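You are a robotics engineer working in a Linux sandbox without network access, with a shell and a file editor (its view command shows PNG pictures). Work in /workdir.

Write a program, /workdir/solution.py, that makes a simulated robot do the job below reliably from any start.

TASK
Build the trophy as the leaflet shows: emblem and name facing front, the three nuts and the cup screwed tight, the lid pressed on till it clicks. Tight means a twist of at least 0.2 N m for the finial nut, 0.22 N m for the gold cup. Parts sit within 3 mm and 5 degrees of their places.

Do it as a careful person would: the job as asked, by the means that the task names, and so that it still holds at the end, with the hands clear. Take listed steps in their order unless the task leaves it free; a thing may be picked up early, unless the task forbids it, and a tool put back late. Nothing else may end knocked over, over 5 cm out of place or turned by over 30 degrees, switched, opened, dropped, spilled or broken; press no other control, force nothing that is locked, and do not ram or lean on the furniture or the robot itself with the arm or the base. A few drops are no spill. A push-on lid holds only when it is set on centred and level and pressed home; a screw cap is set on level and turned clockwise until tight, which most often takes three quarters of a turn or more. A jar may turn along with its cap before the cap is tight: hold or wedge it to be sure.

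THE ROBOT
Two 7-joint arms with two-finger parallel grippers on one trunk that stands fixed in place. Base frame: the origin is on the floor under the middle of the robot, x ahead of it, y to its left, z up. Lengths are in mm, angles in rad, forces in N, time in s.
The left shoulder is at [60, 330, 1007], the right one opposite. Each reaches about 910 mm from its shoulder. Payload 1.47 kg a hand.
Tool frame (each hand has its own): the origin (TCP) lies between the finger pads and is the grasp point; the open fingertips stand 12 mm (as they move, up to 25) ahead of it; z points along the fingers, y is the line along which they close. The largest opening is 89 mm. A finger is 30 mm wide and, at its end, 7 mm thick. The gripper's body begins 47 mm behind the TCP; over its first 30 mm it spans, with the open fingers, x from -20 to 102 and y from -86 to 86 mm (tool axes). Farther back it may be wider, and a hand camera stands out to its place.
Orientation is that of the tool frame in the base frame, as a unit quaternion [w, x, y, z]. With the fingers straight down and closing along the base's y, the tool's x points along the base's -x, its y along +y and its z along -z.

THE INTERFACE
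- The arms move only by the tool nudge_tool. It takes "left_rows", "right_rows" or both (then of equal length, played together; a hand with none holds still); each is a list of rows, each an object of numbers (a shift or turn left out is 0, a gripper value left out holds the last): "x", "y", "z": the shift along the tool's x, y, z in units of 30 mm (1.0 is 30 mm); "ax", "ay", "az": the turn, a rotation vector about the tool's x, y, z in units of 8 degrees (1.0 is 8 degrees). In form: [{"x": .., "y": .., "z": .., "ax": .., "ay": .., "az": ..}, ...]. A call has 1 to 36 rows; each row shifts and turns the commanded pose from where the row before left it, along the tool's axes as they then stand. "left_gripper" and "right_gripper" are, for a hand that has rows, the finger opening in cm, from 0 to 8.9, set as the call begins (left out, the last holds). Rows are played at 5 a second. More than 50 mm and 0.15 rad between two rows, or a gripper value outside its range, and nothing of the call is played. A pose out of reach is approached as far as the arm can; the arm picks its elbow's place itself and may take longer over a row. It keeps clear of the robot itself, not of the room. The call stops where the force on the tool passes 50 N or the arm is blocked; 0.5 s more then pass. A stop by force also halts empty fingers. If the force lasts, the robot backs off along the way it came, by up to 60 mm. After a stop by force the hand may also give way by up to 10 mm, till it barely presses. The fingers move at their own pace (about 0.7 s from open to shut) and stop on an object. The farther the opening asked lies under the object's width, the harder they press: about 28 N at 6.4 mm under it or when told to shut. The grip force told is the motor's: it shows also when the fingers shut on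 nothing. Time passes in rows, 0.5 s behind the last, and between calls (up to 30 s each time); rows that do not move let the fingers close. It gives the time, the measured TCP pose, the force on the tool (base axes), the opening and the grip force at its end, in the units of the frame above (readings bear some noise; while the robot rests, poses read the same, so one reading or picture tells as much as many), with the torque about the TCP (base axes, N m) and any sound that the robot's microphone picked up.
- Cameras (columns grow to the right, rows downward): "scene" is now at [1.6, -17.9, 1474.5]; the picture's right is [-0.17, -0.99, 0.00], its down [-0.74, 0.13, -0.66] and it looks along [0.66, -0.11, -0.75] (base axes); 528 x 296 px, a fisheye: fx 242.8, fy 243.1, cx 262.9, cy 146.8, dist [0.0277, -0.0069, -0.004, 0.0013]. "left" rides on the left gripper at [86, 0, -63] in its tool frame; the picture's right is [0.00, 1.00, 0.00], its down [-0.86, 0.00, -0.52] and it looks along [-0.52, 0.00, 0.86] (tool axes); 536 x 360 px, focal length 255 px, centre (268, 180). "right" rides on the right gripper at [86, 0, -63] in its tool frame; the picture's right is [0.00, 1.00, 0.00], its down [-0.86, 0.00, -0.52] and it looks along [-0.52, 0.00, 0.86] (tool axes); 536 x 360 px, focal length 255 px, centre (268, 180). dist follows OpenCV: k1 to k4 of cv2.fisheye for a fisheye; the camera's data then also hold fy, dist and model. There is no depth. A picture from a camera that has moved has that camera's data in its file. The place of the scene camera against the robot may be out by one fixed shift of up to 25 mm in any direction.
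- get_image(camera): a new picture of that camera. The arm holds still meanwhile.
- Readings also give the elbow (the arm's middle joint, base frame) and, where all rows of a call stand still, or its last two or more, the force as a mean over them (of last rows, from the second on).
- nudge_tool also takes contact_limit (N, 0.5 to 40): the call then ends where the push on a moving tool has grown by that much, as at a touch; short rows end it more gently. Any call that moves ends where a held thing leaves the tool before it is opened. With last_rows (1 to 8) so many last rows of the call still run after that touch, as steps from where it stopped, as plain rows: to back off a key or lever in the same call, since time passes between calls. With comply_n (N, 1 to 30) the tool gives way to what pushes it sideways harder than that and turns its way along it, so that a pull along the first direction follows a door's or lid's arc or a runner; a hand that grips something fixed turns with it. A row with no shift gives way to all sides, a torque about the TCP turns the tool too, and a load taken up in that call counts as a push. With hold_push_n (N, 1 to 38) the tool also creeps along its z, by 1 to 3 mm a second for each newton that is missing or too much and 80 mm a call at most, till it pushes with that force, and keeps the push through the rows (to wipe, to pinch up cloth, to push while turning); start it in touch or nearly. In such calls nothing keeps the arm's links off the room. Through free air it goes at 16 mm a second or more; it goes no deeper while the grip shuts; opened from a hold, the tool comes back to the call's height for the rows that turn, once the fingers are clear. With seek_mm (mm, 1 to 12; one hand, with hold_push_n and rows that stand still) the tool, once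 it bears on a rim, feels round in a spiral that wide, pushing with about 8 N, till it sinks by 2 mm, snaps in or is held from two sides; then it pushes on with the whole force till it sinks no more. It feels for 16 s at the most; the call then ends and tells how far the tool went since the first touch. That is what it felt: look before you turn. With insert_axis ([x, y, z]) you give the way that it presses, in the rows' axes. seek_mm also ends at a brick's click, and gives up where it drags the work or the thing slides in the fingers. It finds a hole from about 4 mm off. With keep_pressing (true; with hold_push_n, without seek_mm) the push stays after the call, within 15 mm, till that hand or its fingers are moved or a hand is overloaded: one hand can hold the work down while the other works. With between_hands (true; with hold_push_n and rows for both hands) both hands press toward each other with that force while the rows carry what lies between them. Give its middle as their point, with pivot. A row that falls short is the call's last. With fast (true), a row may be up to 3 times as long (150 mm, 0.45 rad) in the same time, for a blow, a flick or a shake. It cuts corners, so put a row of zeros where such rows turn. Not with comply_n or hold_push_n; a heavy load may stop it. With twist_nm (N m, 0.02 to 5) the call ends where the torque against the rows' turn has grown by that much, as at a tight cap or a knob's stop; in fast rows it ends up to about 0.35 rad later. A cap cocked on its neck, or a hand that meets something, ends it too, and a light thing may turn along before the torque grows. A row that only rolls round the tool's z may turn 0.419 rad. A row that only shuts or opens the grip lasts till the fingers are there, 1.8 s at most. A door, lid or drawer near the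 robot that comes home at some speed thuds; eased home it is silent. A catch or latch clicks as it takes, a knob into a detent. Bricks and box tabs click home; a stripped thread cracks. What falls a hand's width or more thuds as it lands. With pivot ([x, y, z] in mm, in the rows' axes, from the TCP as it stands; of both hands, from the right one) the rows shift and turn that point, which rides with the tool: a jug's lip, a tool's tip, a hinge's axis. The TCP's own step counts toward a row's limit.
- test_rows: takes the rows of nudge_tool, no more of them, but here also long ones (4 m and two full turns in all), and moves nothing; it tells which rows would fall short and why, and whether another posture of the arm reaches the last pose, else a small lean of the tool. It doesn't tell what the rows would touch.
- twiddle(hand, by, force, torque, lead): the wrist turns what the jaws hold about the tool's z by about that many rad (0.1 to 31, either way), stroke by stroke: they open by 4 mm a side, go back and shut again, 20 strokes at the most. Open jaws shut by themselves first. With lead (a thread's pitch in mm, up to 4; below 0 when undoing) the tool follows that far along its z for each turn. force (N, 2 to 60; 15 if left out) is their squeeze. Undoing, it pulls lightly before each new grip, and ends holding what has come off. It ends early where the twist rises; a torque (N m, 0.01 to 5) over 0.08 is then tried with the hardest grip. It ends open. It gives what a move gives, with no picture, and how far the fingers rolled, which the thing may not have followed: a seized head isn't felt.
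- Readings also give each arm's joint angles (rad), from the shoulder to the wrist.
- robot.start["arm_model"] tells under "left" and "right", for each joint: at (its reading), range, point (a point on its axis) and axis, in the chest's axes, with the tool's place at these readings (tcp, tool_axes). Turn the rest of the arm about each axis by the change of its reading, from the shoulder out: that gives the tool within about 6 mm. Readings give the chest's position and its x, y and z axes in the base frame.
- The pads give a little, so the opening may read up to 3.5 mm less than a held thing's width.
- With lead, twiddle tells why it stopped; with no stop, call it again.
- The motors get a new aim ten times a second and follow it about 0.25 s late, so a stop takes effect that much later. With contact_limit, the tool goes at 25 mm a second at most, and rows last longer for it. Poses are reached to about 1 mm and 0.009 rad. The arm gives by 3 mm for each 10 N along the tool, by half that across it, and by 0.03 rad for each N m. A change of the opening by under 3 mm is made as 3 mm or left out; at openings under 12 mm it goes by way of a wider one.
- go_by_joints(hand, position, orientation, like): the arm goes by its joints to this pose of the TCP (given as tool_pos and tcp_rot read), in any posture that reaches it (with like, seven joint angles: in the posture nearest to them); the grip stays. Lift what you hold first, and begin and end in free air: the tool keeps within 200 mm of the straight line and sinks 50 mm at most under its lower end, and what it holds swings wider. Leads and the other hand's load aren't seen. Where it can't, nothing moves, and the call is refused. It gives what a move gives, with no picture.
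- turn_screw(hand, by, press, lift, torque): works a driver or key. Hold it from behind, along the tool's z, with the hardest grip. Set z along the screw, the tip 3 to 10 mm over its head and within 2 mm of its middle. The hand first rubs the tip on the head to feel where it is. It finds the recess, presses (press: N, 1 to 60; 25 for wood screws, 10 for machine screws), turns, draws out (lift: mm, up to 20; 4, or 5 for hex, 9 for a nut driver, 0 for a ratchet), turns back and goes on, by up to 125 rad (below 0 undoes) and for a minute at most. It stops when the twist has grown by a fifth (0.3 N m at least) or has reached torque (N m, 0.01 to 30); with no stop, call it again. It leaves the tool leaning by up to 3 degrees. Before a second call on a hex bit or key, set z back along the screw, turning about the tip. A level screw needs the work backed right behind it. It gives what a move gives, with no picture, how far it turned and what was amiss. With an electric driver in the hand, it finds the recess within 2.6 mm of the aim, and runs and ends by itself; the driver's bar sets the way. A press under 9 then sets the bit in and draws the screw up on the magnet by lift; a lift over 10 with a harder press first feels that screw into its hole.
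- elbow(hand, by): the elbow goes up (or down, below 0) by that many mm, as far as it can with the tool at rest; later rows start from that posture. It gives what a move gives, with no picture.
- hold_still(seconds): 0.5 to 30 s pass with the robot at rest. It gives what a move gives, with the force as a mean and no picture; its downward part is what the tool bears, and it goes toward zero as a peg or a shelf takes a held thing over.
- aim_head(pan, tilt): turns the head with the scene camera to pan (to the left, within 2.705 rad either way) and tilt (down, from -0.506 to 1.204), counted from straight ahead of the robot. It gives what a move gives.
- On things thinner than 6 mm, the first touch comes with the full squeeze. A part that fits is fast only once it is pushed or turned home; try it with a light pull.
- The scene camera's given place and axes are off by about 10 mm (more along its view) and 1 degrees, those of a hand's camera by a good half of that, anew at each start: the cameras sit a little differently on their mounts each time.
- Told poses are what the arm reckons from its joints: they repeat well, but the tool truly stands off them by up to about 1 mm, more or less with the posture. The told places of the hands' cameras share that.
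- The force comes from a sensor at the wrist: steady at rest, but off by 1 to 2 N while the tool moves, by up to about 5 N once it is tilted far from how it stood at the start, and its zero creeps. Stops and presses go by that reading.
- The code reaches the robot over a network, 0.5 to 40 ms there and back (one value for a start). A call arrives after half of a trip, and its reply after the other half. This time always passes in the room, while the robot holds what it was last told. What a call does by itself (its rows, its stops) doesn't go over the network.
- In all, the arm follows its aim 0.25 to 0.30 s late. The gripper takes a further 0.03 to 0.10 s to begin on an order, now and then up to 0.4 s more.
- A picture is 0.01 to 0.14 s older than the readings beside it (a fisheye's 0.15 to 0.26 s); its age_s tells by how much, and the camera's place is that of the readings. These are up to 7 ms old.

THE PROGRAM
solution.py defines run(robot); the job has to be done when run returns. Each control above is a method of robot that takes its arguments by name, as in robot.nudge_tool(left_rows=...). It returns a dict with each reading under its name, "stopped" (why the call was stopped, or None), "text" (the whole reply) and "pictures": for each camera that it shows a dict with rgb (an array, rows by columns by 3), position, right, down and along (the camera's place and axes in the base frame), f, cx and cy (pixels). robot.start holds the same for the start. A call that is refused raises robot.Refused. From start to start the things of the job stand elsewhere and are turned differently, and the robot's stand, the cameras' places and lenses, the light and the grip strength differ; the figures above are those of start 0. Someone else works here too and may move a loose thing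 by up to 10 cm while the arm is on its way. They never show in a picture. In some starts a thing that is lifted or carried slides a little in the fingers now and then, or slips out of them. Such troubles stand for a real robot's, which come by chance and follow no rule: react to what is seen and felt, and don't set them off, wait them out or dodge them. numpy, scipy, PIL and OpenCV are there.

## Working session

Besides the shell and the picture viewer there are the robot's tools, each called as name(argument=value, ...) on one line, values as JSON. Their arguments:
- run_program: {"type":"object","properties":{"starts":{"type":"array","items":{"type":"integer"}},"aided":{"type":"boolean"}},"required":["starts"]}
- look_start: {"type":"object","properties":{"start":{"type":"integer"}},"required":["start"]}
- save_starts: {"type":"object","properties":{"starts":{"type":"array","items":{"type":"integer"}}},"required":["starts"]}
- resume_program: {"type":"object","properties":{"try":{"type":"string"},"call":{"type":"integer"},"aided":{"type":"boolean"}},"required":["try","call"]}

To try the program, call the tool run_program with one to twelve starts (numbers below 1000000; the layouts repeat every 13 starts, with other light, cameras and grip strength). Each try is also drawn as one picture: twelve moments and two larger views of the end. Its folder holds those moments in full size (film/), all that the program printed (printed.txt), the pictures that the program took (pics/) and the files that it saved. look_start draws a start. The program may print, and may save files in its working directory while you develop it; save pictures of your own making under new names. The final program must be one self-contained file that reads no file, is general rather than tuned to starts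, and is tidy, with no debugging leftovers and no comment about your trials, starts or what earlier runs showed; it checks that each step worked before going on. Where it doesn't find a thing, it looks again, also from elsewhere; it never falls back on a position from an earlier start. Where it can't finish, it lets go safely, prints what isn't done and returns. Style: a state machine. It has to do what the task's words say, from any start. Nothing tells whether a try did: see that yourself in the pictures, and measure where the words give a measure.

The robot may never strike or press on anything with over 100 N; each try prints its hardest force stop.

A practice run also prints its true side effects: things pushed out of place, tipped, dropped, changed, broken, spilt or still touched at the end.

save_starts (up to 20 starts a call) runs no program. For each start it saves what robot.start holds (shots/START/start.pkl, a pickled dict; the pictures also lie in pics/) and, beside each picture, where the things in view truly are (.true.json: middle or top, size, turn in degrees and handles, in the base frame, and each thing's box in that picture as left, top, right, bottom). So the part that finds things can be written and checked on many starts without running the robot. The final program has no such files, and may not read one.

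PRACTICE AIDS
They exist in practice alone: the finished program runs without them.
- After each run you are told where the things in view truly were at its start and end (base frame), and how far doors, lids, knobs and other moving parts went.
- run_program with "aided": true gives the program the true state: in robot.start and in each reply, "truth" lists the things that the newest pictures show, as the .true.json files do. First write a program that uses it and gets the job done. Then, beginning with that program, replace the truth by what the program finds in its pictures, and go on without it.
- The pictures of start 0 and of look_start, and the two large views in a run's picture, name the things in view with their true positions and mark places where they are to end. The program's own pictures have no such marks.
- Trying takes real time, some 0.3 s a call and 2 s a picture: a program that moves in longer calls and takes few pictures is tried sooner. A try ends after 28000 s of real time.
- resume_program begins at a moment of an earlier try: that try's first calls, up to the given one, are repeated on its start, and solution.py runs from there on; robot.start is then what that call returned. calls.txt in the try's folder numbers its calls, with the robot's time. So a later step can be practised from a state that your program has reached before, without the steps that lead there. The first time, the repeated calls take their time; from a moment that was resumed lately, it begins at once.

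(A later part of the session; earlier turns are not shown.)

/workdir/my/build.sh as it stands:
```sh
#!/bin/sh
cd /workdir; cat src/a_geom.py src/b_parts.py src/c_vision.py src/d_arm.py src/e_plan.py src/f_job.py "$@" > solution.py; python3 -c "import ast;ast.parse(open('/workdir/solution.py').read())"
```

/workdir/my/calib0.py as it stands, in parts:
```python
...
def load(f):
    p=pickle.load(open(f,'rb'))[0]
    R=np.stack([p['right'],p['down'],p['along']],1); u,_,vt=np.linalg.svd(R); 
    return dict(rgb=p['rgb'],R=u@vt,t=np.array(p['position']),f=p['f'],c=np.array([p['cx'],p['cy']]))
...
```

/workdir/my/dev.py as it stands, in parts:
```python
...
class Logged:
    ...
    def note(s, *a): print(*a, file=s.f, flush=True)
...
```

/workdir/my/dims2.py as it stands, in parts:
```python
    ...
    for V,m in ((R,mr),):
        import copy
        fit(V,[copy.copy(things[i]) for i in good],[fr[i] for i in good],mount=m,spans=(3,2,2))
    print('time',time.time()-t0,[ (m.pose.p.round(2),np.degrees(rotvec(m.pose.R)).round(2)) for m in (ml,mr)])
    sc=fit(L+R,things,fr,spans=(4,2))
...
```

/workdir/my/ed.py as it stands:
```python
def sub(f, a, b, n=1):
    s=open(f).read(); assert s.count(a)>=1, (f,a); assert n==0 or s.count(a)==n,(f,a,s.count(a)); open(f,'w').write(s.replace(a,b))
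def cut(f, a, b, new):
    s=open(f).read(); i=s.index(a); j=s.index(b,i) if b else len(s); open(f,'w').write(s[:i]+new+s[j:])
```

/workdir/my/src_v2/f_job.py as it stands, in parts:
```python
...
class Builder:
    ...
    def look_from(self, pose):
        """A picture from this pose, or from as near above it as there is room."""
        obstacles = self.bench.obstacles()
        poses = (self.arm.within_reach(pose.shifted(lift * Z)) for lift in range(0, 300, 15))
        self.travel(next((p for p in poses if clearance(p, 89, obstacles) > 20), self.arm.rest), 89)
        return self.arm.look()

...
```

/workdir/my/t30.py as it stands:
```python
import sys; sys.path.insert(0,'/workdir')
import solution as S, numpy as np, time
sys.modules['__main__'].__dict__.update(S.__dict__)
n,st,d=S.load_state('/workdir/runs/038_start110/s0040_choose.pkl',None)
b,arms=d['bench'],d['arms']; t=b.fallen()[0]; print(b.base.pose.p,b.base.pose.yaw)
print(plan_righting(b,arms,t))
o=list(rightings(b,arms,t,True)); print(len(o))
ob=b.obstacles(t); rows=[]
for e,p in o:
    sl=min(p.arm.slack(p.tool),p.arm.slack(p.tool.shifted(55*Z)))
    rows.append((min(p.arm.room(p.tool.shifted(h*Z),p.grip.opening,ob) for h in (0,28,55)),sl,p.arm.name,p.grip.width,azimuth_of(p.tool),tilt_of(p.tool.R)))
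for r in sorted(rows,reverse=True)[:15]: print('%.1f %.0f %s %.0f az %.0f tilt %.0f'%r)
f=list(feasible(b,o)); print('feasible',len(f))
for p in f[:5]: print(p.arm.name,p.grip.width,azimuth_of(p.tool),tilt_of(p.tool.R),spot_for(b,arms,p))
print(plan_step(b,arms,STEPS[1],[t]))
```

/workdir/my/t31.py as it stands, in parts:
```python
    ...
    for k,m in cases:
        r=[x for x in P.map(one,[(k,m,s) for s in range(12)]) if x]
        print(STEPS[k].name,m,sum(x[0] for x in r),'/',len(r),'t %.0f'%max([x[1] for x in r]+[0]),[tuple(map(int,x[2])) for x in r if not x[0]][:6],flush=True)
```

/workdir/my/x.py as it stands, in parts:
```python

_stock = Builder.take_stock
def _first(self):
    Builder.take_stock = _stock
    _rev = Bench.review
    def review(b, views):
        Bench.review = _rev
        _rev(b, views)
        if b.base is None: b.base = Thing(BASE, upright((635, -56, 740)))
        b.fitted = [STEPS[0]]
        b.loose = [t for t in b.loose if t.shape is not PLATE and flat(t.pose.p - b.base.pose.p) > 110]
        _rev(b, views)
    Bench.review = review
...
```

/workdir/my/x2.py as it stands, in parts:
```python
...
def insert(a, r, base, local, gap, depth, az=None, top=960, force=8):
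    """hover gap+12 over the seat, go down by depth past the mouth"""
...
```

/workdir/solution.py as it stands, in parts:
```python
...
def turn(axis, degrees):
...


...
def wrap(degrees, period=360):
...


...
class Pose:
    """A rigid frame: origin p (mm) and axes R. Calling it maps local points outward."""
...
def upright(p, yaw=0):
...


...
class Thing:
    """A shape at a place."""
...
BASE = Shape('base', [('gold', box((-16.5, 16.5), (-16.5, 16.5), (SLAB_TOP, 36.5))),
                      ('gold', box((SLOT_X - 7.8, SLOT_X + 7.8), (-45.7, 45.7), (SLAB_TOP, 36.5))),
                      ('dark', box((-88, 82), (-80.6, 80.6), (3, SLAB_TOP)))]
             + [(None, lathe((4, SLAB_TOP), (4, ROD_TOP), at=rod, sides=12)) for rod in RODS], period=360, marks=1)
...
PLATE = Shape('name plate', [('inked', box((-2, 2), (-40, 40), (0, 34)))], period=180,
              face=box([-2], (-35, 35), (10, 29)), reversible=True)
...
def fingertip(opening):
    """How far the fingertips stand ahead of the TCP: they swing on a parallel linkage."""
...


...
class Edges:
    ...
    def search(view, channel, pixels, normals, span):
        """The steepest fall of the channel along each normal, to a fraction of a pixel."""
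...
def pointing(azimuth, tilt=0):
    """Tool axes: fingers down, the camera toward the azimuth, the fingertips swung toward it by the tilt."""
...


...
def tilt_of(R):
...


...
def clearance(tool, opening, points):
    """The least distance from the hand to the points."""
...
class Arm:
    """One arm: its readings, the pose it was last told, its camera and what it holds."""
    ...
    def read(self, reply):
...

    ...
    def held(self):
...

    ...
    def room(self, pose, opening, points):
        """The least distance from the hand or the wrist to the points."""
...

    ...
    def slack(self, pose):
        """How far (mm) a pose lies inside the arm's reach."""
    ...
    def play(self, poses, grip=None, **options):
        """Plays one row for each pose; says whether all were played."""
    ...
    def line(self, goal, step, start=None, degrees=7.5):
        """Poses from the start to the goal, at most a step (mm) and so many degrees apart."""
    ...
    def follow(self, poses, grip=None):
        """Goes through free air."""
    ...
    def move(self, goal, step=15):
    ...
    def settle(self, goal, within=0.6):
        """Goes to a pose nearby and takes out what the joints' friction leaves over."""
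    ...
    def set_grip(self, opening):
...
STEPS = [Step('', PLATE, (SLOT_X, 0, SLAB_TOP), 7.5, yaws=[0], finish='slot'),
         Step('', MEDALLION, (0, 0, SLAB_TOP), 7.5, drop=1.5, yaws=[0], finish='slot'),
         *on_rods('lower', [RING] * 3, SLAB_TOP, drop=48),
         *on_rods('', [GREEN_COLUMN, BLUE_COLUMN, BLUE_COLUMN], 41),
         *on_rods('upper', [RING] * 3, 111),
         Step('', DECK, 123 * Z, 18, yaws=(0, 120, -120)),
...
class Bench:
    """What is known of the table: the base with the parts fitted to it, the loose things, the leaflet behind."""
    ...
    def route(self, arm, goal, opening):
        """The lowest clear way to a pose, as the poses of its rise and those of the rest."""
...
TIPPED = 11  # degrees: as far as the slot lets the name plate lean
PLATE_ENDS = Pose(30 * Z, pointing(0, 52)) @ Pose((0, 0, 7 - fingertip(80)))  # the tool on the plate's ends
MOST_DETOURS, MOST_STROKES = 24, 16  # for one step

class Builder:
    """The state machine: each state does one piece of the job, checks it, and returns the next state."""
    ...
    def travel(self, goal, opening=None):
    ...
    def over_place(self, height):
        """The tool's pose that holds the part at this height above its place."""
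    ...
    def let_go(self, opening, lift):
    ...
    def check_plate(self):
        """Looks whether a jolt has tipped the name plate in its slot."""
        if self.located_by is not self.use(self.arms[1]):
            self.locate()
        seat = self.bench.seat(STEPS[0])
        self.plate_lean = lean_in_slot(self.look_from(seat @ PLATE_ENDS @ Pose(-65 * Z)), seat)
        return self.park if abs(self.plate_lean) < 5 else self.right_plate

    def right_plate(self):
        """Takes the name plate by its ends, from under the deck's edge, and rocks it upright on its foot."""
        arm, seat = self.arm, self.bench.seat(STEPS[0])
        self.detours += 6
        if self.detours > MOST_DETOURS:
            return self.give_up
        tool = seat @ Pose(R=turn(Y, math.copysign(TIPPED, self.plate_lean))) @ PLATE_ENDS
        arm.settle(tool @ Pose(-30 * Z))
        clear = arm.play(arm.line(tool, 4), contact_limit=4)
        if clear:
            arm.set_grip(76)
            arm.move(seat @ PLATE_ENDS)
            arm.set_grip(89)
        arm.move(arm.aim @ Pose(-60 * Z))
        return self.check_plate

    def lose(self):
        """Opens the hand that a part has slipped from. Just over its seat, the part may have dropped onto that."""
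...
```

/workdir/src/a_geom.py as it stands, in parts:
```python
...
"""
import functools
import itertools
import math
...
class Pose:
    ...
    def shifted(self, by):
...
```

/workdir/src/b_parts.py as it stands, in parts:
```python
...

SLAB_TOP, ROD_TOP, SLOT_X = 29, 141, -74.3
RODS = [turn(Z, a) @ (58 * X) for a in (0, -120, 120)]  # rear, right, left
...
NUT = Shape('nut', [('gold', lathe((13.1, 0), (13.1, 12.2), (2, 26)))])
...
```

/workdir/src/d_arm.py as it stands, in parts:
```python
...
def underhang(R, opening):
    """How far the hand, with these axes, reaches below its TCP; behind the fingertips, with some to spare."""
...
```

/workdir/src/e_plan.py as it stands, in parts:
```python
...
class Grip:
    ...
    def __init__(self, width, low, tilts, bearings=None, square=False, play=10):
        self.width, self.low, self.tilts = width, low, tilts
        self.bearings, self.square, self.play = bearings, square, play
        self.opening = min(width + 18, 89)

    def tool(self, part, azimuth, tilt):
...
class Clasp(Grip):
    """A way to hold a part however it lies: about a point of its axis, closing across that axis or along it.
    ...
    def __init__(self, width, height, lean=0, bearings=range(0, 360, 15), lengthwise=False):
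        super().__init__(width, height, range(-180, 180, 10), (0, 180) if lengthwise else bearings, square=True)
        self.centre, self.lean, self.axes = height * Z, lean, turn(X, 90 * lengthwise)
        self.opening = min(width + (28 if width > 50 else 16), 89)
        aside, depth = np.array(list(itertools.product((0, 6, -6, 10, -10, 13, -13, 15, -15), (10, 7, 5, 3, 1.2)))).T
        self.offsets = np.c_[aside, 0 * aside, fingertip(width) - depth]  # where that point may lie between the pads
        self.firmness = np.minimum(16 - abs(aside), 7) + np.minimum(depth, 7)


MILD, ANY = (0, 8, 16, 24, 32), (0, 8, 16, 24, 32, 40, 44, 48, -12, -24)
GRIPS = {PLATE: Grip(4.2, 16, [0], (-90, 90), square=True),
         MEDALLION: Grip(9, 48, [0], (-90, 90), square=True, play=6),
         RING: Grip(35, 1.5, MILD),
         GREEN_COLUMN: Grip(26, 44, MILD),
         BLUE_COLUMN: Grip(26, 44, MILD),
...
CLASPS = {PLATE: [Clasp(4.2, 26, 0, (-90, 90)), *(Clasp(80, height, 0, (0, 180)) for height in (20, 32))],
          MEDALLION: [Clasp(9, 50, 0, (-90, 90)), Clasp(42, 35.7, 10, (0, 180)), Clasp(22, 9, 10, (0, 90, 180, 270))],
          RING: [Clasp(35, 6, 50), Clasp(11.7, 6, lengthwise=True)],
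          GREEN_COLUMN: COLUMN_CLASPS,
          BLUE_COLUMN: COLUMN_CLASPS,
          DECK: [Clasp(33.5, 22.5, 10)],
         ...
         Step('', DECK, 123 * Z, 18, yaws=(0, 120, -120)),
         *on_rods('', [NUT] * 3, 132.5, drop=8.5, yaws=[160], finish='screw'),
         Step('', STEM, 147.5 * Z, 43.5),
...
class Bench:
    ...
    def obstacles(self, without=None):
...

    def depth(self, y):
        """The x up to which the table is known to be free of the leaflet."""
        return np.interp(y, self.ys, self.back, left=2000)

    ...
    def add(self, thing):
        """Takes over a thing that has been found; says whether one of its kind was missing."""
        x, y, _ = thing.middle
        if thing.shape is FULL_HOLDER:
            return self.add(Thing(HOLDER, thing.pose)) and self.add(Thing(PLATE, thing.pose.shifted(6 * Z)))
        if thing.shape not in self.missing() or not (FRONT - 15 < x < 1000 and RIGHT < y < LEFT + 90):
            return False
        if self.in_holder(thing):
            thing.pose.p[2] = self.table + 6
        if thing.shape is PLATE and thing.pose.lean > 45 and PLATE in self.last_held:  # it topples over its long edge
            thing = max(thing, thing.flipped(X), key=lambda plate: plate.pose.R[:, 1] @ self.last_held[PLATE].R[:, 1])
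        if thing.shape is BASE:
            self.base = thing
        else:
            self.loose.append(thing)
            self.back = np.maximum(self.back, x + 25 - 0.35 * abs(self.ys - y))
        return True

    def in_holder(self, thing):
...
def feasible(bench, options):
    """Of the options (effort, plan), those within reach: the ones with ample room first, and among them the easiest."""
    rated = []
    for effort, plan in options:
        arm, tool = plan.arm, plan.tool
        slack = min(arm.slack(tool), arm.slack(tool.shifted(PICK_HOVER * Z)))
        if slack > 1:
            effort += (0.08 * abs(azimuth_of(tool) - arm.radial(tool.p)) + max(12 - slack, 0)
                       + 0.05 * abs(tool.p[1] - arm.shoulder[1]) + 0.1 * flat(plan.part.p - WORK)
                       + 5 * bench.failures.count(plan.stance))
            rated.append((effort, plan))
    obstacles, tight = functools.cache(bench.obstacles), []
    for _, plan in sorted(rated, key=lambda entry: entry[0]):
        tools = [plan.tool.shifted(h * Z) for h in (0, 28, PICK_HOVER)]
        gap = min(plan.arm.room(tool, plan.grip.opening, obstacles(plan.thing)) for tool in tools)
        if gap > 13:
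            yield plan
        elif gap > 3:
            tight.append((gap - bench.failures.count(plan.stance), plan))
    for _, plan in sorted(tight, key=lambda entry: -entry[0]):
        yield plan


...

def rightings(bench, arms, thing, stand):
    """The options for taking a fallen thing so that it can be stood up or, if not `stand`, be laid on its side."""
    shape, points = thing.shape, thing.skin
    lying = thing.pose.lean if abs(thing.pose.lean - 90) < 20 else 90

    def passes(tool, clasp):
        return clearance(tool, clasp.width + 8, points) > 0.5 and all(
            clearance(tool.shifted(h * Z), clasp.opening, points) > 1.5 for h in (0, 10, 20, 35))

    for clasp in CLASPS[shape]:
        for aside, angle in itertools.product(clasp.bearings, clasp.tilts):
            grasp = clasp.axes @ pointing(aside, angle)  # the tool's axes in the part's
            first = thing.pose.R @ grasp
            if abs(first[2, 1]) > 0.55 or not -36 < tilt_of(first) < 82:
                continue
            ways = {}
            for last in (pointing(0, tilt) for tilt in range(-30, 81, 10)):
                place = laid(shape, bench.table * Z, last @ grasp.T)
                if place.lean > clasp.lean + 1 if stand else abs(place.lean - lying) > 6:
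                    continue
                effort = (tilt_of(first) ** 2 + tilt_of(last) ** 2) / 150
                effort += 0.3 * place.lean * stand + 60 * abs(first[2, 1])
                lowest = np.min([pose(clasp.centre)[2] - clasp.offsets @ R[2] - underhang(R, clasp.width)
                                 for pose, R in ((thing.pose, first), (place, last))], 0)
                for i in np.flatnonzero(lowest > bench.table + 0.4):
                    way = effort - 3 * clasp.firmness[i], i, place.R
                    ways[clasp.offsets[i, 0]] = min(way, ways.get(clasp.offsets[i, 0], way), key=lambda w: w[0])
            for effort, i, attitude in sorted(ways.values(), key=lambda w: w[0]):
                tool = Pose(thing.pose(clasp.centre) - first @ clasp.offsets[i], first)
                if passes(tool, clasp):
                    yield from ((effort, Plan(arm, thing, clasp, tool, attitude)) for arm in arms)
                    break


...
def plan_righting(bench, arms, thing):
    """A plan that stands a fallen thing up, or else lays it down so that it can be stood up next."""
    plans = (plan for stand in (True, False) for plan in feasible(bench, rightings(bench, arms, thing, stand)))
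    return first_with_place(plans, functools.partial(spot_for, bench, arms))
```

```bash
cd /workdir; python3 - <<'E'
import sys; sys.path.insert(0,'my')
from ed import *
P='src/e_plan.py'
sub('src/a_geom.py','import functools\n','import copy\nimport functools\n')
sub(P,'''        self.firmness = np.minimum(16 - abs(aside), 7) + np.minimum(depth, 7)
''','''        self.firmness = np.minimum(16 - abs(aside), 7) + np.minimum(depth, 7)

    def narrowed(self):
        """The same hold for tight places."""
        clasp = copy.copy(self)
        clasp.opening = self.width + 9
        return clasp
''')
sub(P,'''    def depth(self, y):''','''    def surroundings(self, thing):
        """The obstacles that rise above the level on which a thing rests."""
        points = self.obstacles(thing)
        return points[points[:, 2] > thing.bottom + 0.2]

    def depth(self, y):''')
sub(P,'''        if self.in_holder(thing):
            thing.pose.p[2] = self.table + 6
''','''        if self.in_holder(thing):
            thing.pose.p[2] = self.table + 6
        for level in self.table + SLAB_TOP, self.table + DECK_TOP:
            if abs(thing.bottom - level) < 3:
                thing.pose = thing.pose.shifted((level - thing.bottom) * Z)
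''')
sub('src/b_parts.py','SLAB_TOP, ROD_TOP, SLOT_X = 29, 141, -74.3','SLAB_TOP, DECK_TOP, ROD_TOP, SLOT_X = 29, 132.5, 141, -74.3')
sub(P,"[NUT] * 3, 132.5,","[NUT] * 3, DECK_TOP,")
sub(P,"functools.cache(bench.obstacles), []","functools.cache(bench.surroundings), []")
sub(P,"def rightings(bench, arms, thing, stand):","def rightings(bench, arms, thing, clasps, stand):")
sub(P,"    for clasp in CLASPS[shape]:\n","    for clasp in clasps:\n")
sub(P,'''                lowest = np.min([pose(clasp.centre)[2] - clasp.offsets @ R[2] - underhang(R, clasp.width)
                                 for pose, R in ((thing.pose, first), (place, last))], 0)
                for i in np.flatnonzero(lowest > bench.table + 0.4):
''','''                spare = np.min([pose(clasp.centre)[2] - clasp.offsets @ R[2] - underhang(R, clasp.width) - level
                                for pose, R, level in ((thing.pose, first, floor), (place, last, bench.table))], 0)
                for i in np.flatnonzero(spare > 0.4):
''')
sub(P,"    shape, points = thing.shape, thing.skin\n","    shape, points, floor = thing.shape, thing.skin, thing.bottom\n")
sub(P,'''    plans = (plan for stand in (True, False) for plan in feasible(bench, rightings(bench, arms, thing, stand)))
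''','''    wide = CLASPS[thing.shape]
    plans = (plan for stand in (True, False) for clasps in (wide, map(Clasp.narrowed, wide))
             for plan in feasible(bench, rightings(bench, arms, thing, clasps, stand)))
''')
E
my/build.sh my/dev.py;  OMP_NUM_THREADS=1 timeout 570 python3 my/t31.py; sed -i 's/rightings(b,arms,t,True)/rightings(b,arms,t,map(Clasp.narrowed,CLASPS[t.shape]),True)/' my/t30.py
```

```text
name plate lie 4 / 12 t 0 [(20, -33), (64, 2), (44, 44), (25, -24), (18, 57), (-25, 70)]
medallion rim 10 / 12 t 1 [(4, -7), (4, 12)]
medallion stand 11 / 12 t 1 [(23, -32)]
medallion lie 6 / 12 t 1 [(63, 45), (12, -58), (44, 44), (42, 53), (40, 31), (44, 53)]
lower rear ring stand 10 / 12 t 3 [(-54, -65), (41, 25)]
lower left ring stand 11 / 12 t 3 [(-43, 8)]
rear green column stand 12 / 12 t 3 []
rear green column lie 12 / 12 t 3 []
left blue column stand 12 / 12 t 4 []
left blue column lie 12 / 12 t 3 []
upper right ring stand 9 / 12 t 5 [(12, -58), (18, 57), (-43, 8)]
right nut stand 12 / 12 t 1 []
stem stand 12 / 12 t 1 []
collar stand 12 / 12 t 1 []
```

```bash
cd /workdir; python3 my/t30.py | tail -8
```

```text
0.3 -70 left 9 az 90 tilt 30
-1.4 52 right 9 az 90 tilt 0
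feasible 4
left 9 -89.95593602578285 10.000000000000002 <solution.Pose object at 0x7f3bc6c7ecf0>
right 9 -89.95593602578285 10.000000000000002 <solution.Pose object at 0x7f3bc6c7e9f0>
right 9 90.04406397421712 -10.000000000000002 <solution.Pose object at 0x7f3bc6c7e450>
left 9 90.04406397421712 -10.000000000000002 <solution.Pose object at 0x7f3bc6c7ec90>
None
```

```bash
cd /workdir; python3 - <<'E'
import sys; sys.path.insert(0,'my')
from ed import *
P='src/e_plan.py'
sub(P,"clasp.opening = self.width + 9","clasp.opening, clasp.tilts = self.width + 8, range(-180, 180, 5)")
E
my/build.sh my/dev.py; sed -i 's/range(12)/range(24)/; s/,(5,.stand.),(5,.lie.),(7,.stand.)//; s/,(13,.stand.),(15,.stand.),(16,.stand.)//' my/t31.py; OMP_NUM_THREADS=1 timeout 570 python3 my/t31.py
```

```text
name plate lie 9 / 24 t 1 [(20, -33), (64, 2), (44, 44), (25, -24), (18, 57), (-25, 70)]
medallion rim 23 / 24 t 2 [(4, 12)]
medallion stand 23 / 24 t 1 [(23, -32)]
medallion lie 14 / 24 t 1 [(63, 45), (12, -58), (44, 44), (40, 31), (38, 31), (28, 45)]
lower rear ring stand 20 / 24 t 5 [(-54, -65), (41, 25), (-46, -22), (38, 31)]
lower left ring stand 23 / 24 t 6 [(-43, 8)]
left blue column lie 24 / 24 t 3 []
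upper right ring stand 22 / 24 t 9 [(-43, 8), (18, 35)]
```

```bash
cd /workdir; python3 - <<'E'
import sys; sys.path.insert(0,'my')
from ed import *
P='src/e_plan.py'
sub(P,"clasp.opening, clasp.tilts = self.width + 8, range(-180, 180, 5)","clasp.opening, clasp.margin, clasp.tilts = self.width + 8, 1, range(-180, 180, 5)")
sub(P,"        self.opening = min(width + 18, 89)\n","        self.opening, self.margin = min(width + 18, 89), 3  # on the way there; the least room round the hand\n")
sub(P,"elif gap > 3:","elif gap > plan.grip.margin:")
E
cat my/drop.py; my/build.sh my/dev.py;  OMP_NUM_THREADS=1 timeout 570 python3 my/t31.py
```

```text
# own drops: take a part, hold it aslant over a free spot, open the fingers
LIMIT = 1300; TROUBLES = 8
def HOOK(b):
    bench = b.bench
    if not hasattr(b, 'todo'):
        b.seed = int(abs(b.robot.start['left_tool_pos'][0] * 10 + b.robot.start['right_tool_pos'][1] * 10)); b.rng = np.random.default_rng(b.seed)
        b.todo = list(b.rng.permutation(DROPS)); b.tries = 0
    if bench.fallen():
        b.tries += 1
        if b.tries < 5: return True
        b.robot.note('!! NOT RIGHTED', [desc(t) for t in bench.fallen()]); return None
    b.tries = 0
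    while b.todo:
        name = b.todo.pop(0); things = [t for t in bench.loose if t.shape.name == name]
        if not things: b.robot.note('!! LOST', name); continue
        shape = things[0].shape; grip = SHIFTING_GRIPS.get(shape, GRIPS[shape])
        b.plan = plan = first_with_place(feasible(bench, picks(b.arms, things, grip)), functools.partial(spot_for, bench, b.arms))
        if not plan: continue
        b.robot.note('#### DROP', name); bench.passing = []
        b.fetch(); arm = b.arm
        spot = plan.place.p.copy(); spot[0] = max(spot[0], 660)
        tool = (plan.place @ plan.hold.inverse).shifted(spot - plan.place.p + 50 * Z)
        b.travel(arm.within_reach(tool))
        lean = turn(turn(Z, arm.radial(spot) + b.rng.choice([-1, 1]) * b.rng.uniform(0, 60) + b.rng.choice([0, 180])) @ X, SLANT.get(name, 50))
        goal = arm.within_reach(Pose(arm.aim.p, lean @ arm.aim.R))
        arm.play(arm.line(goal, 20))
        b.let_go(89, 20); b.fresh = False
        return b.take_stock
    return None
SLANT = {'blue column': 30, 'green column': 30, 'name plate': 25, 'medallion': 35, 'deck': 15, 'nut': 62, 'stem': 60, 'lid': 62}
DROPS = ['lid', 'name plate', 'deck', 'green column', 'medallion']
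name plate lie 10 / 24 t 1 [(20, -33), (64, 2), (44, 44), (25, -24), (18, 57), (-25, 70)]
medallion rim 24 / 24 t 1 []
medallion stand 24 / 24 t 1 []
medallion lie 17 / 24 t 1 [(63, 45), (44, 44), (40, 31), (38, 31), (54, 51), (44, 45)]
lower rear ring stand 22 / 24 t 5 [(-54, -65), (-46, -22)]
lower left ring stand 24 / 24 t 4 []
left blue column lie 24 / 24 t 3 []
upper right ring stand 22 / 24 t 9 [(-43, 8), (18, 35)]
```

```bash
cd /workdir; sed -i '/^HOOK/d' my/x.py; cat > my/y.py <<'E'

# own drops onto the trophy, and own tipping of the plate
TROUBLES = 25; LIMIT = 9000
ON_BASE = {3: (20, 50), 4: (15, -45), 6: (15, -50), 9: (10, 55), 13: (25, 45), 16: (20, -48)}
_offer = Builder.offer
def offer(b):
    k = len(b.bench.fitted)
    if k not in ON_BASE: return _offer(b)
    xy = ON_BASE.pop(k); b.robot.note('#### DROP on base', k)
    plan = b.plan; spot = b.bench.base.pose((*xy, 215 if k > 11 else 155))
    b.travel(b.over_place(0).shifted(spot - plan.place.p))
    pts = b.bench.obstacles(); d = 0
    while d < (70 if k > 11 else 110) and b.arm.room(b.arm.aim.shifted(-(d + 3) * Z), b.arm.opening + 10, pts) > 4: d += 3
    b.arm.move(b.arm.aim.shifted(-d * Z)); b.robot.note('   from', b.arm.held.bottom)
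    b.let_go(b.arm.opening + 9, d); b.fresh = False
    return b.take_stock
Builder.offer = offer
TIPS = [1, -1]
def plate_truth(b): return [(o['centre'], o['yaw'], o['tilt']) for o in b.robot.truth or [] if o['name'] == 'name plate']
_check = Builder.check_plate
def check_plate(b):
    nxt = _check(b); b.robot.note('   plate lean %.1f' % b.plate_lean, plate_truth(b), b.bench.seat(STEPS[0]).p.round(1))
    if nxt == b.park and TIPS:
        arm, seat = b.arm, b.bench.seat(STEPS[0]); tool = seat @ PLATE_ENDS; b.robot.note('#### TIP', TIPS[0])
        arm.settle(tool @ Pose(-30 * Z)); arm.play(arm.line(tool, 4), contact_limit=4); arm.set_grip(76)
        arm.move(seat @ Pose(R=turn(Y, 14 * TIPS.pop(0))) @ PLATE_ENDS); arm.set_grip(89); arm.move(arm.aim @ Pose(-60 * Z))
        return b.check_plate
    return nxt
Builder.check_plate = check_plate
E
my/build.sh my/dev.py my/x.py my/y.py; python3 - <<'E'
import sys; sys.path.insert(0,'/workdir')
from solution import *
b=Bench(); b.base=Thing(BASE,upright((635,-56,740))); b.fitted=list(STEPS)
pts=np.vstack([t.skin for t in b.trophy if t.shape is not PLATE]); al=b.obstacles()
class R: start={'right_tcp_rot':[0,0,1,0],'right_tool_pos':[0,0,0],'right_width':89,'right_joint angles':[0]*7,'right_force':[0]*3,'right_moment':[0]*3,'stopped':None,'text':''}
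a=Arm(R,'right'); seat=b.seat(STEPS[0])
for l in (-11,0,11):
    t=seat@Pose(R=turn(Y,l))@PLATE_ENDS
    print(l,t.p.round(),tilt_of(t.R),[(round(a.room(t@Pose(-d*Z),89,pts)),round(a.slack(t@Pose(-d*Z)))) for d in (0,30,65)],clearance(t@Pose(-65*Z),89,al),(t@Pose(-65*Z))((86,0,-63)), (t@Pose(-65*Z))((0,0,-246)))
a.aim=Pose((635,-55,1081),pointing(25,17))
for p in sum(b.route(a,seat@PLATE_ENDS@Pose(-65*Z),89),[]): print(p.p.round(),round(tilt_of(p.R)),round(a.slack(p)),round(a.room(p,89,al)))
E
```

```text
-11 [547. -56. 802.] 63.0 [(6, -141), (25, -136), (25, -127)] 25.0 [472.45776432 -56.         937.01387556] [270.36038742 -56.         943.46757594]
0 [554. -56. 804.] 52.0 [(6, -106), (25, -100), (25, -91)] 25.0 [506.13758154 -56.         950.76439979] [308.98472675 -56.         995.66152496]
11 [561. -56. 805.] 40.99999999999999 [(-8, -62), (22, -55), (25, -45)] 19.145667394999048 [541.82232936 -56.         957.83587607] [ 356.85850316  -56.         1039.52665275]
[ 618.  -55. 1060.] 21 110 25
[ 602.  -55. 1039.] 26 100 25
[ 585.  -55. 1018.] 30 68 21
[569. -56. 997.] 34 38 12
[552. -56. 976.] 39 9 17
[536. -56. 955.] 38 12 25
[519. -56. 934.] 36 27 25
[503. -56. 913.] 37 38 25
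[503. -56. 896.] 36 43 25
[503. -56. 879.] 35 47 18
[503. -56. 861.] 34 52 20
[503. -56. 844.] 34 56 25
```

```bash
cd /workdir; cat > my/sq.py <<'E'
import sys,pickle,glob; sys.path.insert(0,'/workdir')
from solution import *
st=pickle.load(open(glob.glob('/workdir/shots/*/start.pkl')[0],'rb'))
m=st['arm_model']['right']; print([j['range'] for j in (m['joints'] if isinstance(m,dict) and 'joints' in m else [])] or m)
b=Bench(); b.base=Thing(BASE,upright((635,-56,740))); b.fitted=list(STEPS)
pts=np.vstack([t.skin for t in b.trophy if t.shape is not PLATE]); seat=b.seat(STEPS[0])
res=[]
for name,end in (('right',-1),('left',1),('right',1),('left',-1)):
  a=Arm(type('R',(),{'start':st}),name)
  for az in (50,60,65,70,75,80,90):
   for flip in (0,1):
    for tilt in range(25,70,5):
     for ox in (-10,0,8):
      Rr=pointing(wrap(-end*az+180*flip),tilt*(1-2*flip))
      t=seat@Pose((0,40*end,34),Rr)@Pose((-ox,0,10-fingertip(10)))
      sl=min(a.slack(t@Pose(-d*Z)) for d in (0,60))
      if sl>0: res.append((min(a.room(t@Pose(-d*Z),26,pts) for d in (0,20,40,60)),sl,name,end,az,flip,tilt,ox))
for r in sorted(res,reverse=True)[:40]: print('%.1f %.0f'%r[:2],r[2:])
E
python3 my/sq.py
```

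```text
{'at': [-1.45246, 0.53093, 1.75667, 1.95006, -0.53774, 1.3357, -2.67], 'range': [[-3.05433, 3.05433], [-2.02458, 2.05949], [-3.05433, 3.05433], [-0.05236, 3.15905], [-3.05433, 3.05433], [-1.65806, 3.10669], [-3.05433, 3.05433]], 'point': [[60.0, -330.0, 0.0], [60.0, -330.0, 0.0], [77.5, -477.3, 252.7], [127.8, -462.9, 257.6], [456.5, -340.3, 242.8], [456.5, -340.3, 242.8], [524.3, -305.8, 145.8]], 'axis': [[0.0, 0.0, 1.0], [0.993, 0.118, 0.0], [0.0597, -0.5028, 0.8623], [-0.2835, 0.8198, 0.4976], [0.867, 0.4409, -0.2323], [-0.4534, 0.8913, -0.0007], [0.0009, -0.0003, -1.0]], 'slides': [False, False, False, False, False, False, False], 'tcp': [524.4, -305.9, -4.0], 'tool_axes': [[-1.0, 0.0011, -0.0009], [0.0011, 1.0, -0.0003], [0.0009, -0.0003, -1.0]]}
10.4 23 ('left', -1, 50, 1, 35, -10)
10.1 28 ('left', -1, 50, 1, 30, -10)
9.9 104 ('right', 1, 50, 1, 25, -10)
9.7 98 ('right', 1, 50, 1, 30, -10)
9.7 17 ('left', -1, 50, 1, 40, -10)
9.7 33 ('left', -1, 50, 1, 25, -10)
9.6 93 ('right', 1, 50, 1, 35, -10)
9.4 88 ('right', 1, 50, 1, 40, -10)
9.0 11 ('left', -1, 50, 0, 45, 8)
8.9 83 ('right', 1, 50, 0, 45, 8)
8.7 88 ('right', 1, 50, 0, 40, 8)
8.7 17 ('left', -1, 50, 0, 40, 8)
8.6 83 ('right', 1, 50, 1, 45, -10)
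8.6 10 ('left', -1, 50, 1, 45, -10)
8.6 72 ('right', 1, 60, 1, 40, -10)
8.5 65 ('right', 1, 60, 1, 45, -10)
8.2 71 ('right', 1, 50, 1, 55, 0)
8.2 71 ('right', 1, 50, 0, 55, 0)
8.1 80 ('right', 1, 60, 1, 35, -10)
8.0 65 ('right', 1, 50, 1, 60, 0)
8.0 65 ('right', 1, 50, 0, 60, 0)
7.9 59 ('right', 1, 50, 1, 65, 0)
7.9 59 ('right', 1, 50, 0, 65, 0)
7.9 65 ('right', 1, 60, 0, 45, 8)
7.9 4 ('left', -1, 50, 0, 50, 8)
7.8 77 ('right', 1, 50, 0, 50, 8)
7.8 77 ('right', 1, 50, 1, 50, 0)
7.8 77 ('right', 1, 50, 0, 50, 0)
7.7 33 ('right', 1, 60, 1, 65, 0)
7.7 33 ('right', 1, 60, 0, 65, 0)
7.7 3 ('left', -1, 50, 1, 50, -10)
7.7 77 ('right', 1, 50, 1, 50, -10)
7.7 86 ('right', 1, 60, 1, 30, -10)
7.4 45 ('right', 1, 65, 1, 45, -10)
7.3 92 ('right', 1, 60, 1, 25, -10)
7.2 6 ('left', -1, 50, 1, 50, 0)
7.2 6 ('left', -1, 50, 0, 50, 0)
7.2 59 ('right', 1, 50, 1, 65, 8)
7.1 11 ('right', -1, 60, 1, 25, -10)
7.1 7 ('left', -1, 60, 1, 25, -10)
```

```bash
cd /workdir; sed -i "s/(50,60,65,70,75,80,90)/(80,85,90)/; s/range(25,70,5)/range(50,91,5)/; s/for flip in (0,1)/for flip in (0,)/; s/(-10,0,8)/(0,4,8,12)/; /^m=st/d; s/\[:40\]/[:25]/; s/,26,pts/,24,pts/; s/10-fingertip/9-fingertip/" my/sq.py; python3 my/sq.py
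```

```text
2.7 6 ('right', -1, 90, 0, 65, 12)
2.5 1 ('right', -1, 90, 0, 70, 8)
2.5 5 ('right', -1, 85, 0, 50, 12)
2.1 2 ('right', -1, 90, 0, 70, 12)
1.9 6 ('right', -1, 90, 0, 65, 8)
1.8 11 ('right', -1, 90, 0, 60, 12)
1.6 1 ('right', -1, 90, 0, 70, 4)
1.4 5 ('right', -1, 90, 0, 65, 4)
1.1 16 ('right', -1, 90, 0, 55, 12)
1.1 1 ('right', -1, 90, 0, 70, 0)
0.8 10 ('right', -1, 90, 0, 60, 8)
0.5 5 ('right', -1, 85, 0, 50, 8)
0.2 16 ('right', -1, 90, 0, 55, 8)
-0.1 22 ('right', -1, 90, 0, 50, 12)
-0.2 5 ('right', -1, 90, 0, 65, 0)
-0.7 5 ('right', -1, 85, 0, 50, 4)
-1.1 10 ('right', -1, 90, 0, 60, 4)
-1.2 5 ('right', -1, 85, 0, 50, 0)
-1.3 10 ('right', -1, 90, 0, 60, 0)
-1.3 16 ('right', -1, 90, 0, 55, 4)
-1.9 22 ('right', -1, 90, 0, 50, 8)
-2.2 22 ('right', -1, 90, 0, 50, 4)
-2.6 16 ('right', -1, 90, 0, 55, 0)
-3.2 22 ('right', -1, 90, 0, 50, 0)
```

```bash
cd /workdir; python3 - <<'E'
import sys; sys.path.insert(0,'my')
from ed import *
J='src/f_job.py'
cut(J,'PLATE_ENDS =','MOST_DETOURS,','''PLATE_VIEW = Pose((-95, 0, 60), pointing(0, 30))  # the tool, from the plate's foot: to look at it,
PLATE_ENDS = Pose(30 * Z, pointing(0, 68)) @ Pose((7 - fingertip(80)) * Z)  # and to hold it by its ends
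''')
sub(J,"self.look_from(seat @ PLATE_ENDS @ Pose(-65 * Z))","self.look_from(seat @ PLATE_VIEW)")
cut(J,"        tool = seat @ Pose(R=turn(Y, math","        return self.check_plate\n\n    def lose",'''        start, tool = arm.aim, seat @ Pose(R=turn(Y, math.copysign(TIPPED, self.plate_lean))) @ PLATE_ENDS
        arm.settle(tool @ Pose(-35 * Z))
        if arm.play(arm.line(tool, 4), contact_limit=5):
            arm.set_grip(76)
            arm.move(seat @ PLATE_ENDS)
            arm.set_grip(89)
        arm.follow([arm.aim @ Pose(-35 * Z), start])
''')
cut('my/y.py',"        arm.settle(tool @ Pose(-30","        return b.check_plate",'''        start = arm.aim; arm.settle(tool @ Pose(-35 * Z)); arm.play(arm.line(tool, 4), contact_limit=5); arm.set_grip(76); b.robot.note('   joints', arm.joints)
        arm.move(seat @ Pose(R=turn(Y, 13 * TIPS.pop(0))) @ PLATE_ENDS); arm.set_grip(89); b.robot.note('   joints', arm.joints); arm.follow([arm.aim @ Pose(-35 * Z), start]); b.robot.note('   joints', arm.joints)
''')
E
my/build.sh my/dev.py my/x.py my/y.py; python3 - <<'E'
import sys; sys.path.insert(0,'/workdir')
from solution import *
b=Bench(); b.base=Thing(BASE,upright((635,-56,740))); b.fitted=list(STEPS)
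pts=np.vstack([t.skin for t in b.trophy if t.shape is not PLATE]); al=b.obstacles()
class R: start={'right_tcp_rot':[0,0,1,0],'right_tool_pos':[0,0,0],'right_width':89,'right_joint angles':[0]*7,'right_force':[0]*3,'right_moment':[0]*3,'stopped':None,'text':''}
a=Arm(R,'right'); seat=b.seat(STEPS[0])
for l in (-11,0,11):
    t=seat@Pose(R=turn(Y,l))@PLATE_ENDS
    print(l,t.p.round(),tilt_of(t.R),[round(a.room(t@Pose(-d*Z),89,pts)) for d in (0,15,35)],[round(a.room(q,89,al)) for q in a.line(t@Pose(-35*Z),12,seat@PLATE_VIEW)])
a.aim=Pose((635,-55,1081),pointing(25,17))
for p in sum(b.route(a,seat@PLATE_VIEW,89),[]): print(p.p.round(),round(tilt_of(p.R)),round(a.slack(p)),round(a.room(p,89,al)))
E
```

```text
-11 [547. -56. 800.] 79.00000000000001 [6, 15, 25] [25, 25, 25, 25, 25, 25, 25]
0 [553. -56. 802.] 68.00000000000001 [6, 15, 25] [25, 25, 25, 25, 25, 25]
11 [559. -56. 803.] 57.00000000000002 [6, 16, 25] [25, 25, 25, 25, 25, 23]
[ 616.  -55. 1059.] 18 99 25
[ 597.  -55. 1037.] 20 127 25
[ 579.  -55. 1016.] 21 108 21
[560. -55. 994.] 23 90 12
[541. -56. 972.] 24 73 25
[522. -56. 950.] 26 57 25
[503. -56. 928.] 27 42 25
[485. -56. 906.] 29 28 25
[466. -56. 885.] 30 15 25
[466. -56. 866.] 30 5 25
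[466. -56. 848.] 29 3 25
[466. -56. 829.] 27 9 25
```

```bash
cd /workdir; sed -i 's/Pose((-95, 0, 60), pointing(0, 30))/Pose((-88, 0, 65), pointing(0, 27))/' src/f_job.py; my/build.sh my/dev.py my/x.py my/y.py
```

```text
(no output)
```

resume_program(try="031_start110", call=158, aided=true)

```text
start 110: the program ran to its end; ended at 1431 s after 588 calls; force stops 0; side effects: none; picture: runs/039_start110/film.png
truly, at the start (base frame, mm): gold ring middle [603.0, 119.0, 746.0], turned -94.0 degrees; gold ring middle [581.0, 41.0, 746.0], turned -86.0 degrees; blue column middle [752.0, 128.0, 775.0], turned -76.0 degrees; gold ring middle [618.0, 195.0, 746.0], turned -92.0 degrees; gold ring middle [682.0, 200.0, 746.0], turned -111.0 degrees; blue column middle [742.0, 202.0, 775.0], turned -79.0 degrees; gold ring middle [594.0, 271.0, 746.0], turned -87.0 degrees; gold ring middle [725.0, 310.0, 746.0], turned -69.0 degrees; green column middle [753.0, 251.0, 775.0], turned -87.0 degrees; emblem medallion middle [736.0, 372.0, 768.0], turned -99.0 degrees; name plate middle [650.0, 392.0, 763.0], turned -70.0 degrees; trophy deck middle [871.0, -214.0, 774.0], turned -87.0 degrees; cup stem middle [728.0, -258.0, 753.0], turned -85.0 degrees; green collar middle [605.0, -339.0, 745.0], turned -85.0 degrees; finial nut middle [719.0, -174.0, 753.0], turned -55.0 degrees; finial nut middle [588.0, -155.0, 753.0], turned -65.0 degrees
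truly, at the end (base frame, mm): blue column middle [606.0, -104.0, 832.0], turned 119.0 degrees; gold ring middle [609.0, -81.0, 784.0], turned 15.0 degrees; gold ring middle [693.0, -53.0, 857.0], turned -132.0 degrees; blue column middle [606.0, -2.0, 816.0], turned -49.0 degrees; gold ring middle [606.0, -3.0, 775.0], turned -113.0 degrees; green column middle [693.0, -53.0, 816.0], turned -176.0 degrees; emblem medallion middle [635.0, -53.0, 797.0], turned -90.0 degrees; name plate middle [561.0, -53.0, 786.0], turned -90.0 degrees; trophy deck middle [871.0, -214.0, 774.0], turned -87.0 degrees; cup stem middle [728.0, -258.0, 753.0], turned -85.0 degrees; green collar middle [605.0, -339.0, 745.0], turned -85.0 degrees; finial nut middle [606.0, -240.0, 753.0], turned -66.0 degrees; finial nut middle [669.0, -197.0, 753.0], turned -86.0 degrees; gold cup middle [843.0, -376.0, 773.0], turned -106.0 degrees; cup lid middle [701.0, -376.0, 758.0], turned -105.0 degrees; plate holder middle [652.0, 392.0, 747.0], turned -70.0 degrees
Setback: the medallion left the fingers
Fitted: medallion
Fitted: lower rear ring
Fitted: lower right ring
Fitted: lower left ring
Fitted: rear green column
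Fitted: right blue column
Fitted: left blue column
Fitted: upper rear ring
The upper right ring is not to be found, or cannot be taken where it lies.
Not done: upper right ring, upper left ring, deck, rear nut, right nut, left nut, stem, collar, cup, lid
```

```bash
cd /workdir; R=$(ls -d runs/*110 | tail -1); echo $R; grep "####\|!!\|examine\|stock 7\|from\|w [0-9.]* az.*hold\|END" $R/log.txt | cut -c1-220; sed -n '/== check_plate/,$p' $R/log.txt | cut -c1-150
```

```text
runs/039_start110
    examine [825. 383. 755.] ['medallion'] -> None 
    examine [628. -29. 785.] ['medallion'] -> medallion [638.1 -43.5 805.5] lean 0 top>0 yaw -0 [('emblem medallion', [638.0, -44.0, 804.0], -90.0, 0)]
   stock 740 19 fallen ['medallion [638.1 -43.5 805.5] lean 0 top>0 yaw -0'] missing []
== fetch [1] right medallion [638.1 -43.5 805.5] lean 0 top>0 yaw -0 | w 9.0 az 90 tilt -10 -> [ 621. -435.] az -20 tilt -10 lean 0 hold [-0.   0.  17.8] 
!! TROUBLE the medallion left the fingers
    examine [628. -29. 785.] ['medallion'] -> medallion [637.7 -43.4 805.1] lean 0 top>0 yaw 1 [('emblem medallion', [638.0, -44.0, 804.0], -89.0, 0)]
   stock 740 19 fallen ['medallion [637.7 -43.4 805.1] lean 0 top>0 yaw 1'] missing []
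== fetch [1] right medallion [637.7 -43.4 805.1] lean 0 top>0 yaw 1 | w 9.0 az 91 tilt -10 -> [ 621. -435.] az -20 tilt -10 lean 0 hold [ 0.   0.  17.8] 
    examine [ 621. -435.  769.] ['medallion'] -> medallion [ 620.  -434.9  768.4] lean 0 top>0 yaw -109 [('emblem medallion', [620.0, -435.0, 768.0], 160.0, 0)]
140 nu l rows=1 hold_=8 seek_=4 > [689.5, -51.4, 898.5] F [-0.4, -0.2, 0.8] Mz 0.02 w 34.7 t 561.5 the left tool went since the first touch: [-1.1, 0.7, -10.7] stopped in row 1 (left hand): it sank and bears again, or is
#### DROP on base 3
   from 813.3385513008981
    examine [657.  -0. 773.] ['ring'] -> ring [655.3  -2.6 776.2] lean 0 top>0 yaw 0 [('gold ring', [655.0, -3.0, 775.0], -121.0, 0)]
   stock 740 17 fallen ['ring [655.3  -2.6 774.8] lean 0 top>0 yaw 0'] missing []
== fetch [3] left ring [655.3  -2.6 774.8] lean 0 top>0 yaw 0 | w 35.0 az -105 tilt 60 -> [647. 121.] az -20 tilt 20 lean 40 hold [-13.    0.   19.3] 
    examine [650. 120. 754.] ['ring'] -> ring [646.  124.4 745.8] lean 0 top>0 yaw 0 [('gold ring', [646.0, 124.0, 746.0], -38.0, 0)]
220 nu l rows=1 hold_=8 seek_=4 > [604.9, -103.0, 834.4] F [-0.9, -0.1, 1.0] Mz 0.03 w 35.5 t 700.9 the left tool went since the first touch: [-1.0, 0.0, -61.9] stopped in row 1 (left hand): it sank and bears again, or i
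#### DROP on base 4
   from 883.7002339765218
    examine [611. -77. 785.] ['ring'] -> ring [612.6 -81.9 783.8] lean 27 top>68 yaw 68 [('gold ring', [606.0, -104.0, 775.0], -71.0, 0)]
   stock 740 16 fallen ['ring [612.6 -81.9 782.4] lean 27 top>68 yaw 68'] missing []
280 nu l rows=1 hold_=8 seek_=4 > [606.6, -3.3, 834.8] F [-1.4, -0.1, 0.9] Mz -0.01 w 35.9 t 813.2 the left tool went since the first touch: [-0.4, 0.5, -70.1] stopped in row 1 (left hand): it sank and bears again, or is
#### DROP on base 6
   from 841.0177960955664
    examine [640. -96. 774.] ['ring', 'blue column'] -> blue column [642.7 -96.6 804.1] lean 0 top>0 yaw 0 [('blue column', [642.0, -97.0, 804.0], -82.0, 0)]
    examine [591. -42. 752.] ['ring'] -> None 
    examine [826. 175. 761.] ['ring'] -> None 
    examine [825. 383. 755.] ['ring'] -> None 
    examine [604. -73. 782.] ['ring'] -> ring [608.9 -80.5 783.6] lean 33 top>105 yaw 105 [('gold ring', [609.0, -82.0, 784.0], 15.0, 143)]
   stock 740 14 fallen ['blue column [642.4 -96.6 803.9] lean 0 top>0 yaw 0', 'ring [608.9 -80.5 783.7] lean 33 top>105 yaw 105'] missing []
== fetch [6] right blue column [642.4 -96.6 803.9] lean 0 top>0 yaw 0 | w 26.0 az 105 tilt 80 -> [591. 105.] az -40 tilt 80 lean 0 hold [-0.   0.  17.9] 
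    examine [591. 106. 775.] ['blue column'] -> blue column [590.2 106.6 774.9] lean 0 top>0 yaw 0 [('blue column', [590.0, 107.0, 775.0], 134.0, 0)]
#### DROP on base 9
   from 861.9721103022058
    examine [649.   5. 774.] ['ring'] -> ring [645.7   2.5 775.4] lean 0 top>0 yaw 0 [('gold ring', [645.0, 2.0, 775.0], -71.0, 0)]
   stock 740 11 fallen ['ring [609.2 -79.5 783.7] lean 33 top>85 yaw 85', 'ring [645.7   2.5 774.9] lean 0 top>0 yaw 0'] missing []
   stock 740 11 fallen ['ring [609.4 -79.9 783.7] lean 33 top>83 yaw 83', 'ring [645.2   2.3 774.9] lean 0 top>0 yaw 0'] missing []
   stock 740 11 fallen ['ring [609.2 -79.9 783.7] lean 33 top>82 yaw 82', 'ring [645.5   2.3 774.9] lean 0 top>0 yaw 0'] missing []
   stock 740 11 fallen ['ring [609.6 -80.4 783.7] lean 33 top>84 yaw 84', 'ring [645.4   1.8 774.9] lean 0 top>0 yaw 0'] missing []
END real 741 cpu 165
```

```bash
cd /workdir; grep -A9 -m1 "== fetch \[1\]" runs/039_start110/log.txt | cut -c1-200; grep -A14 "== slide_on \[6\]" runs/039_start110/log.txt | cut -c1-170;  python3 - <<'E'
import glob,re,collections,sys
import numpy as np
sys.path.insert(0,'/workdir')
from solution import STEPS
D=collections.defaultdict(list)
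z=lambda m: float(re.search(r'> \[(.*?)\]',m).group(1).split(',')[2])
for f in sorted(glob.glob('runs/0[23][09]_*/log.txt')):
    L=open(f).read().split('\n')
    for i,l in enumerate(L):
        if l.startswith('== slide_on') and '020_' not in f:
            k=int(re.search(r'\[(\d+)\]',l).group(1)); j=i+1
            while j<len(L) and 'gripp' not in L[j] and not L[j].startswith(('==','!!')): j+=1
            if 'gripp' in L[j]: s=STEPS[k]; D[s.shape.name+('L' if s.drop else '')].append(s.entry+8-(z(L[i-1])-z(L[j-1]))-s.drop)
for k,v in D.items(): print(k,len(v),np.sort(v).round(1)[[0,len(v)//2]],np.sort(v).round(1)[-8:])
E
```

```text
== fetch [1] right medallion [638.1 -43.5 805.5] lean 0 top>0 yaw -0 | w 9.0 az 90 tilt -10 -> [ 621. -435.] az -20 tilt -10 lean 0 hold [-0.   0.  17.8] 
41 nu l rows=20 > [590.0, 520.5, 1020.0] F [-0.6, 0.4, -0.1] Mz -0.01 w 88.9 t 388.8 
42 nu r rows=18 gripp=1.7 > [638.0, -40.0, 899.2] F [-0.2, 0.1, 0.7] Mz 0.01 w 16.8 t 393.1 
43 picture right
    shows medallion 0.80/101 at [638.4 -42.2 805.5] yaw 0.8 lean 0.0 moved [0.3 1.2 0. ] [([638.0, -44.0, 804.0], -90.0, 0)]
44 nu r rows=1 > [639.0, -39.0, 885.0] F [-0.3, 0.4, 1.0] Mz 0.0 w 16.8 t 394.0 
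45 nu r rows=9 conta=5 > [639.2, -39.5, 844.3] F [-0.2, 0.0, 0.6] Mz 0.01 w 16.8 t 396.4 
46 nu r rows=1 gripp=0.1 > [639.2, -39.5, 844.2] F [-0.4, -0.1, 0.5] Mz 0.01 w 8.2 t 397.3 
47 nu r rows=3 > [638.1, -39.5, 883.7] F [-0.2, 0.1, 0.7] Mz 0.0 w 0.0 t 398.5 stopped in row 3 (right hand): the held thing left the tool
!! TROUBLE the medallion left the fingers
== slide_on [6]  
427 nu l rows=11 conta=5 > [606.0, -103.2, 944.0] F [-1.2, -0.2, -0.2] Mz 0.02 w 26.9 t 1089.4 
428 nu l rows=1 > [605.7, -103.1, 945.4] F [-1.2, -0.1, -0.1] Mz 0.02 w 26.9 t 1090.2 
429 nu l rows=32 conta=6 > [605.8, -103.5, 868.0] F [-1.3, -0.5, 0.9] Mz 0.03 w 26.9 t 1096.4 TOUCH29
430 nu l rows=1 > [606.1, -103.2, 869.1] F [-1.3, -0.1, -0.2] Mz 0.03 w 26.9 t 1097.2 
431 nu l rows=7 conta=6 > [605.8, -103.5, 868.2] F [-1.4, -0.4, 0.8] Mz 0.02 w 26.9 t 1098.5 TOUCH4
432 nu l rows=1 gripp=3.6 > [605.8, -103.5, 868.1] F [-1.2, -0.2, 0.2] Mz 0.02 w 35.9 t 1099.5 
433 nu l rows=7 > [604.9, -103.4, 965.5] F [-1.3, -0.1, -0.1] Mz 0.04 w 35.9 t 1101.5 
== inspect [6]  
434 nu l rows=3 gripp=8.9 > [635.8, -53.0, 941.2] F [-1.0, 0.1, 0.1] Mz 0.04 w 88.9 t 1102.7 
435 picture left
    locate base 0.97/197 at [635.8 -53.5 810.5] yaw 0.1 lean 0.0 moved [ 0.2 -0.2  0. ] [([635.0, -53.0, 797.0], -90.0, 0)]
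    shows blue column 0.40/80 at [ 602.2 -103.8  815.9] yaw -164.9 lean 0.0 moved [-4.7 -0.   0. ] [([606.0, -104.0, 833.0], 119.0, 0)]
== choose [7]  real 492
== fetch [7] left blue column [741.9 202.4 774.9] lean 0 top>0 yaw 0 | w 26.0 az -60 tilt 0 -> left blue column 
ringL 72 [-13.9  -6.9] [ 1.7  1.9 49.9 50.8 51.  51.3 52.  55.2]
green column 24 [-0.7  0. ] [ 0.4  0.5  0.5  0.6  0.6  0.7  0.8 30.5]
blue column 48 [-1.3  0.1] [ 0.7  1.   1.   1.   1.1  1.2 15.9 16.9]
ring 70 [-2.1  0. ] [ 6.3 15.7 16.1 16.3 16.7 16.8 17.  17.1]
deck 23 [-0.4  0.1] [0.2 0.3 0.3 0.4 0.4 0.7 1.  5.8]
stem 21 [-1.6 -0.6] [-0.4 -0.4 -0.2 -0.2 -0.1  0.   0.1 29.2]
collar 21 [-4.7 -0.4] [-0.  -0.   0.   0.1  0.2  0.3  0.4  4.5]
```

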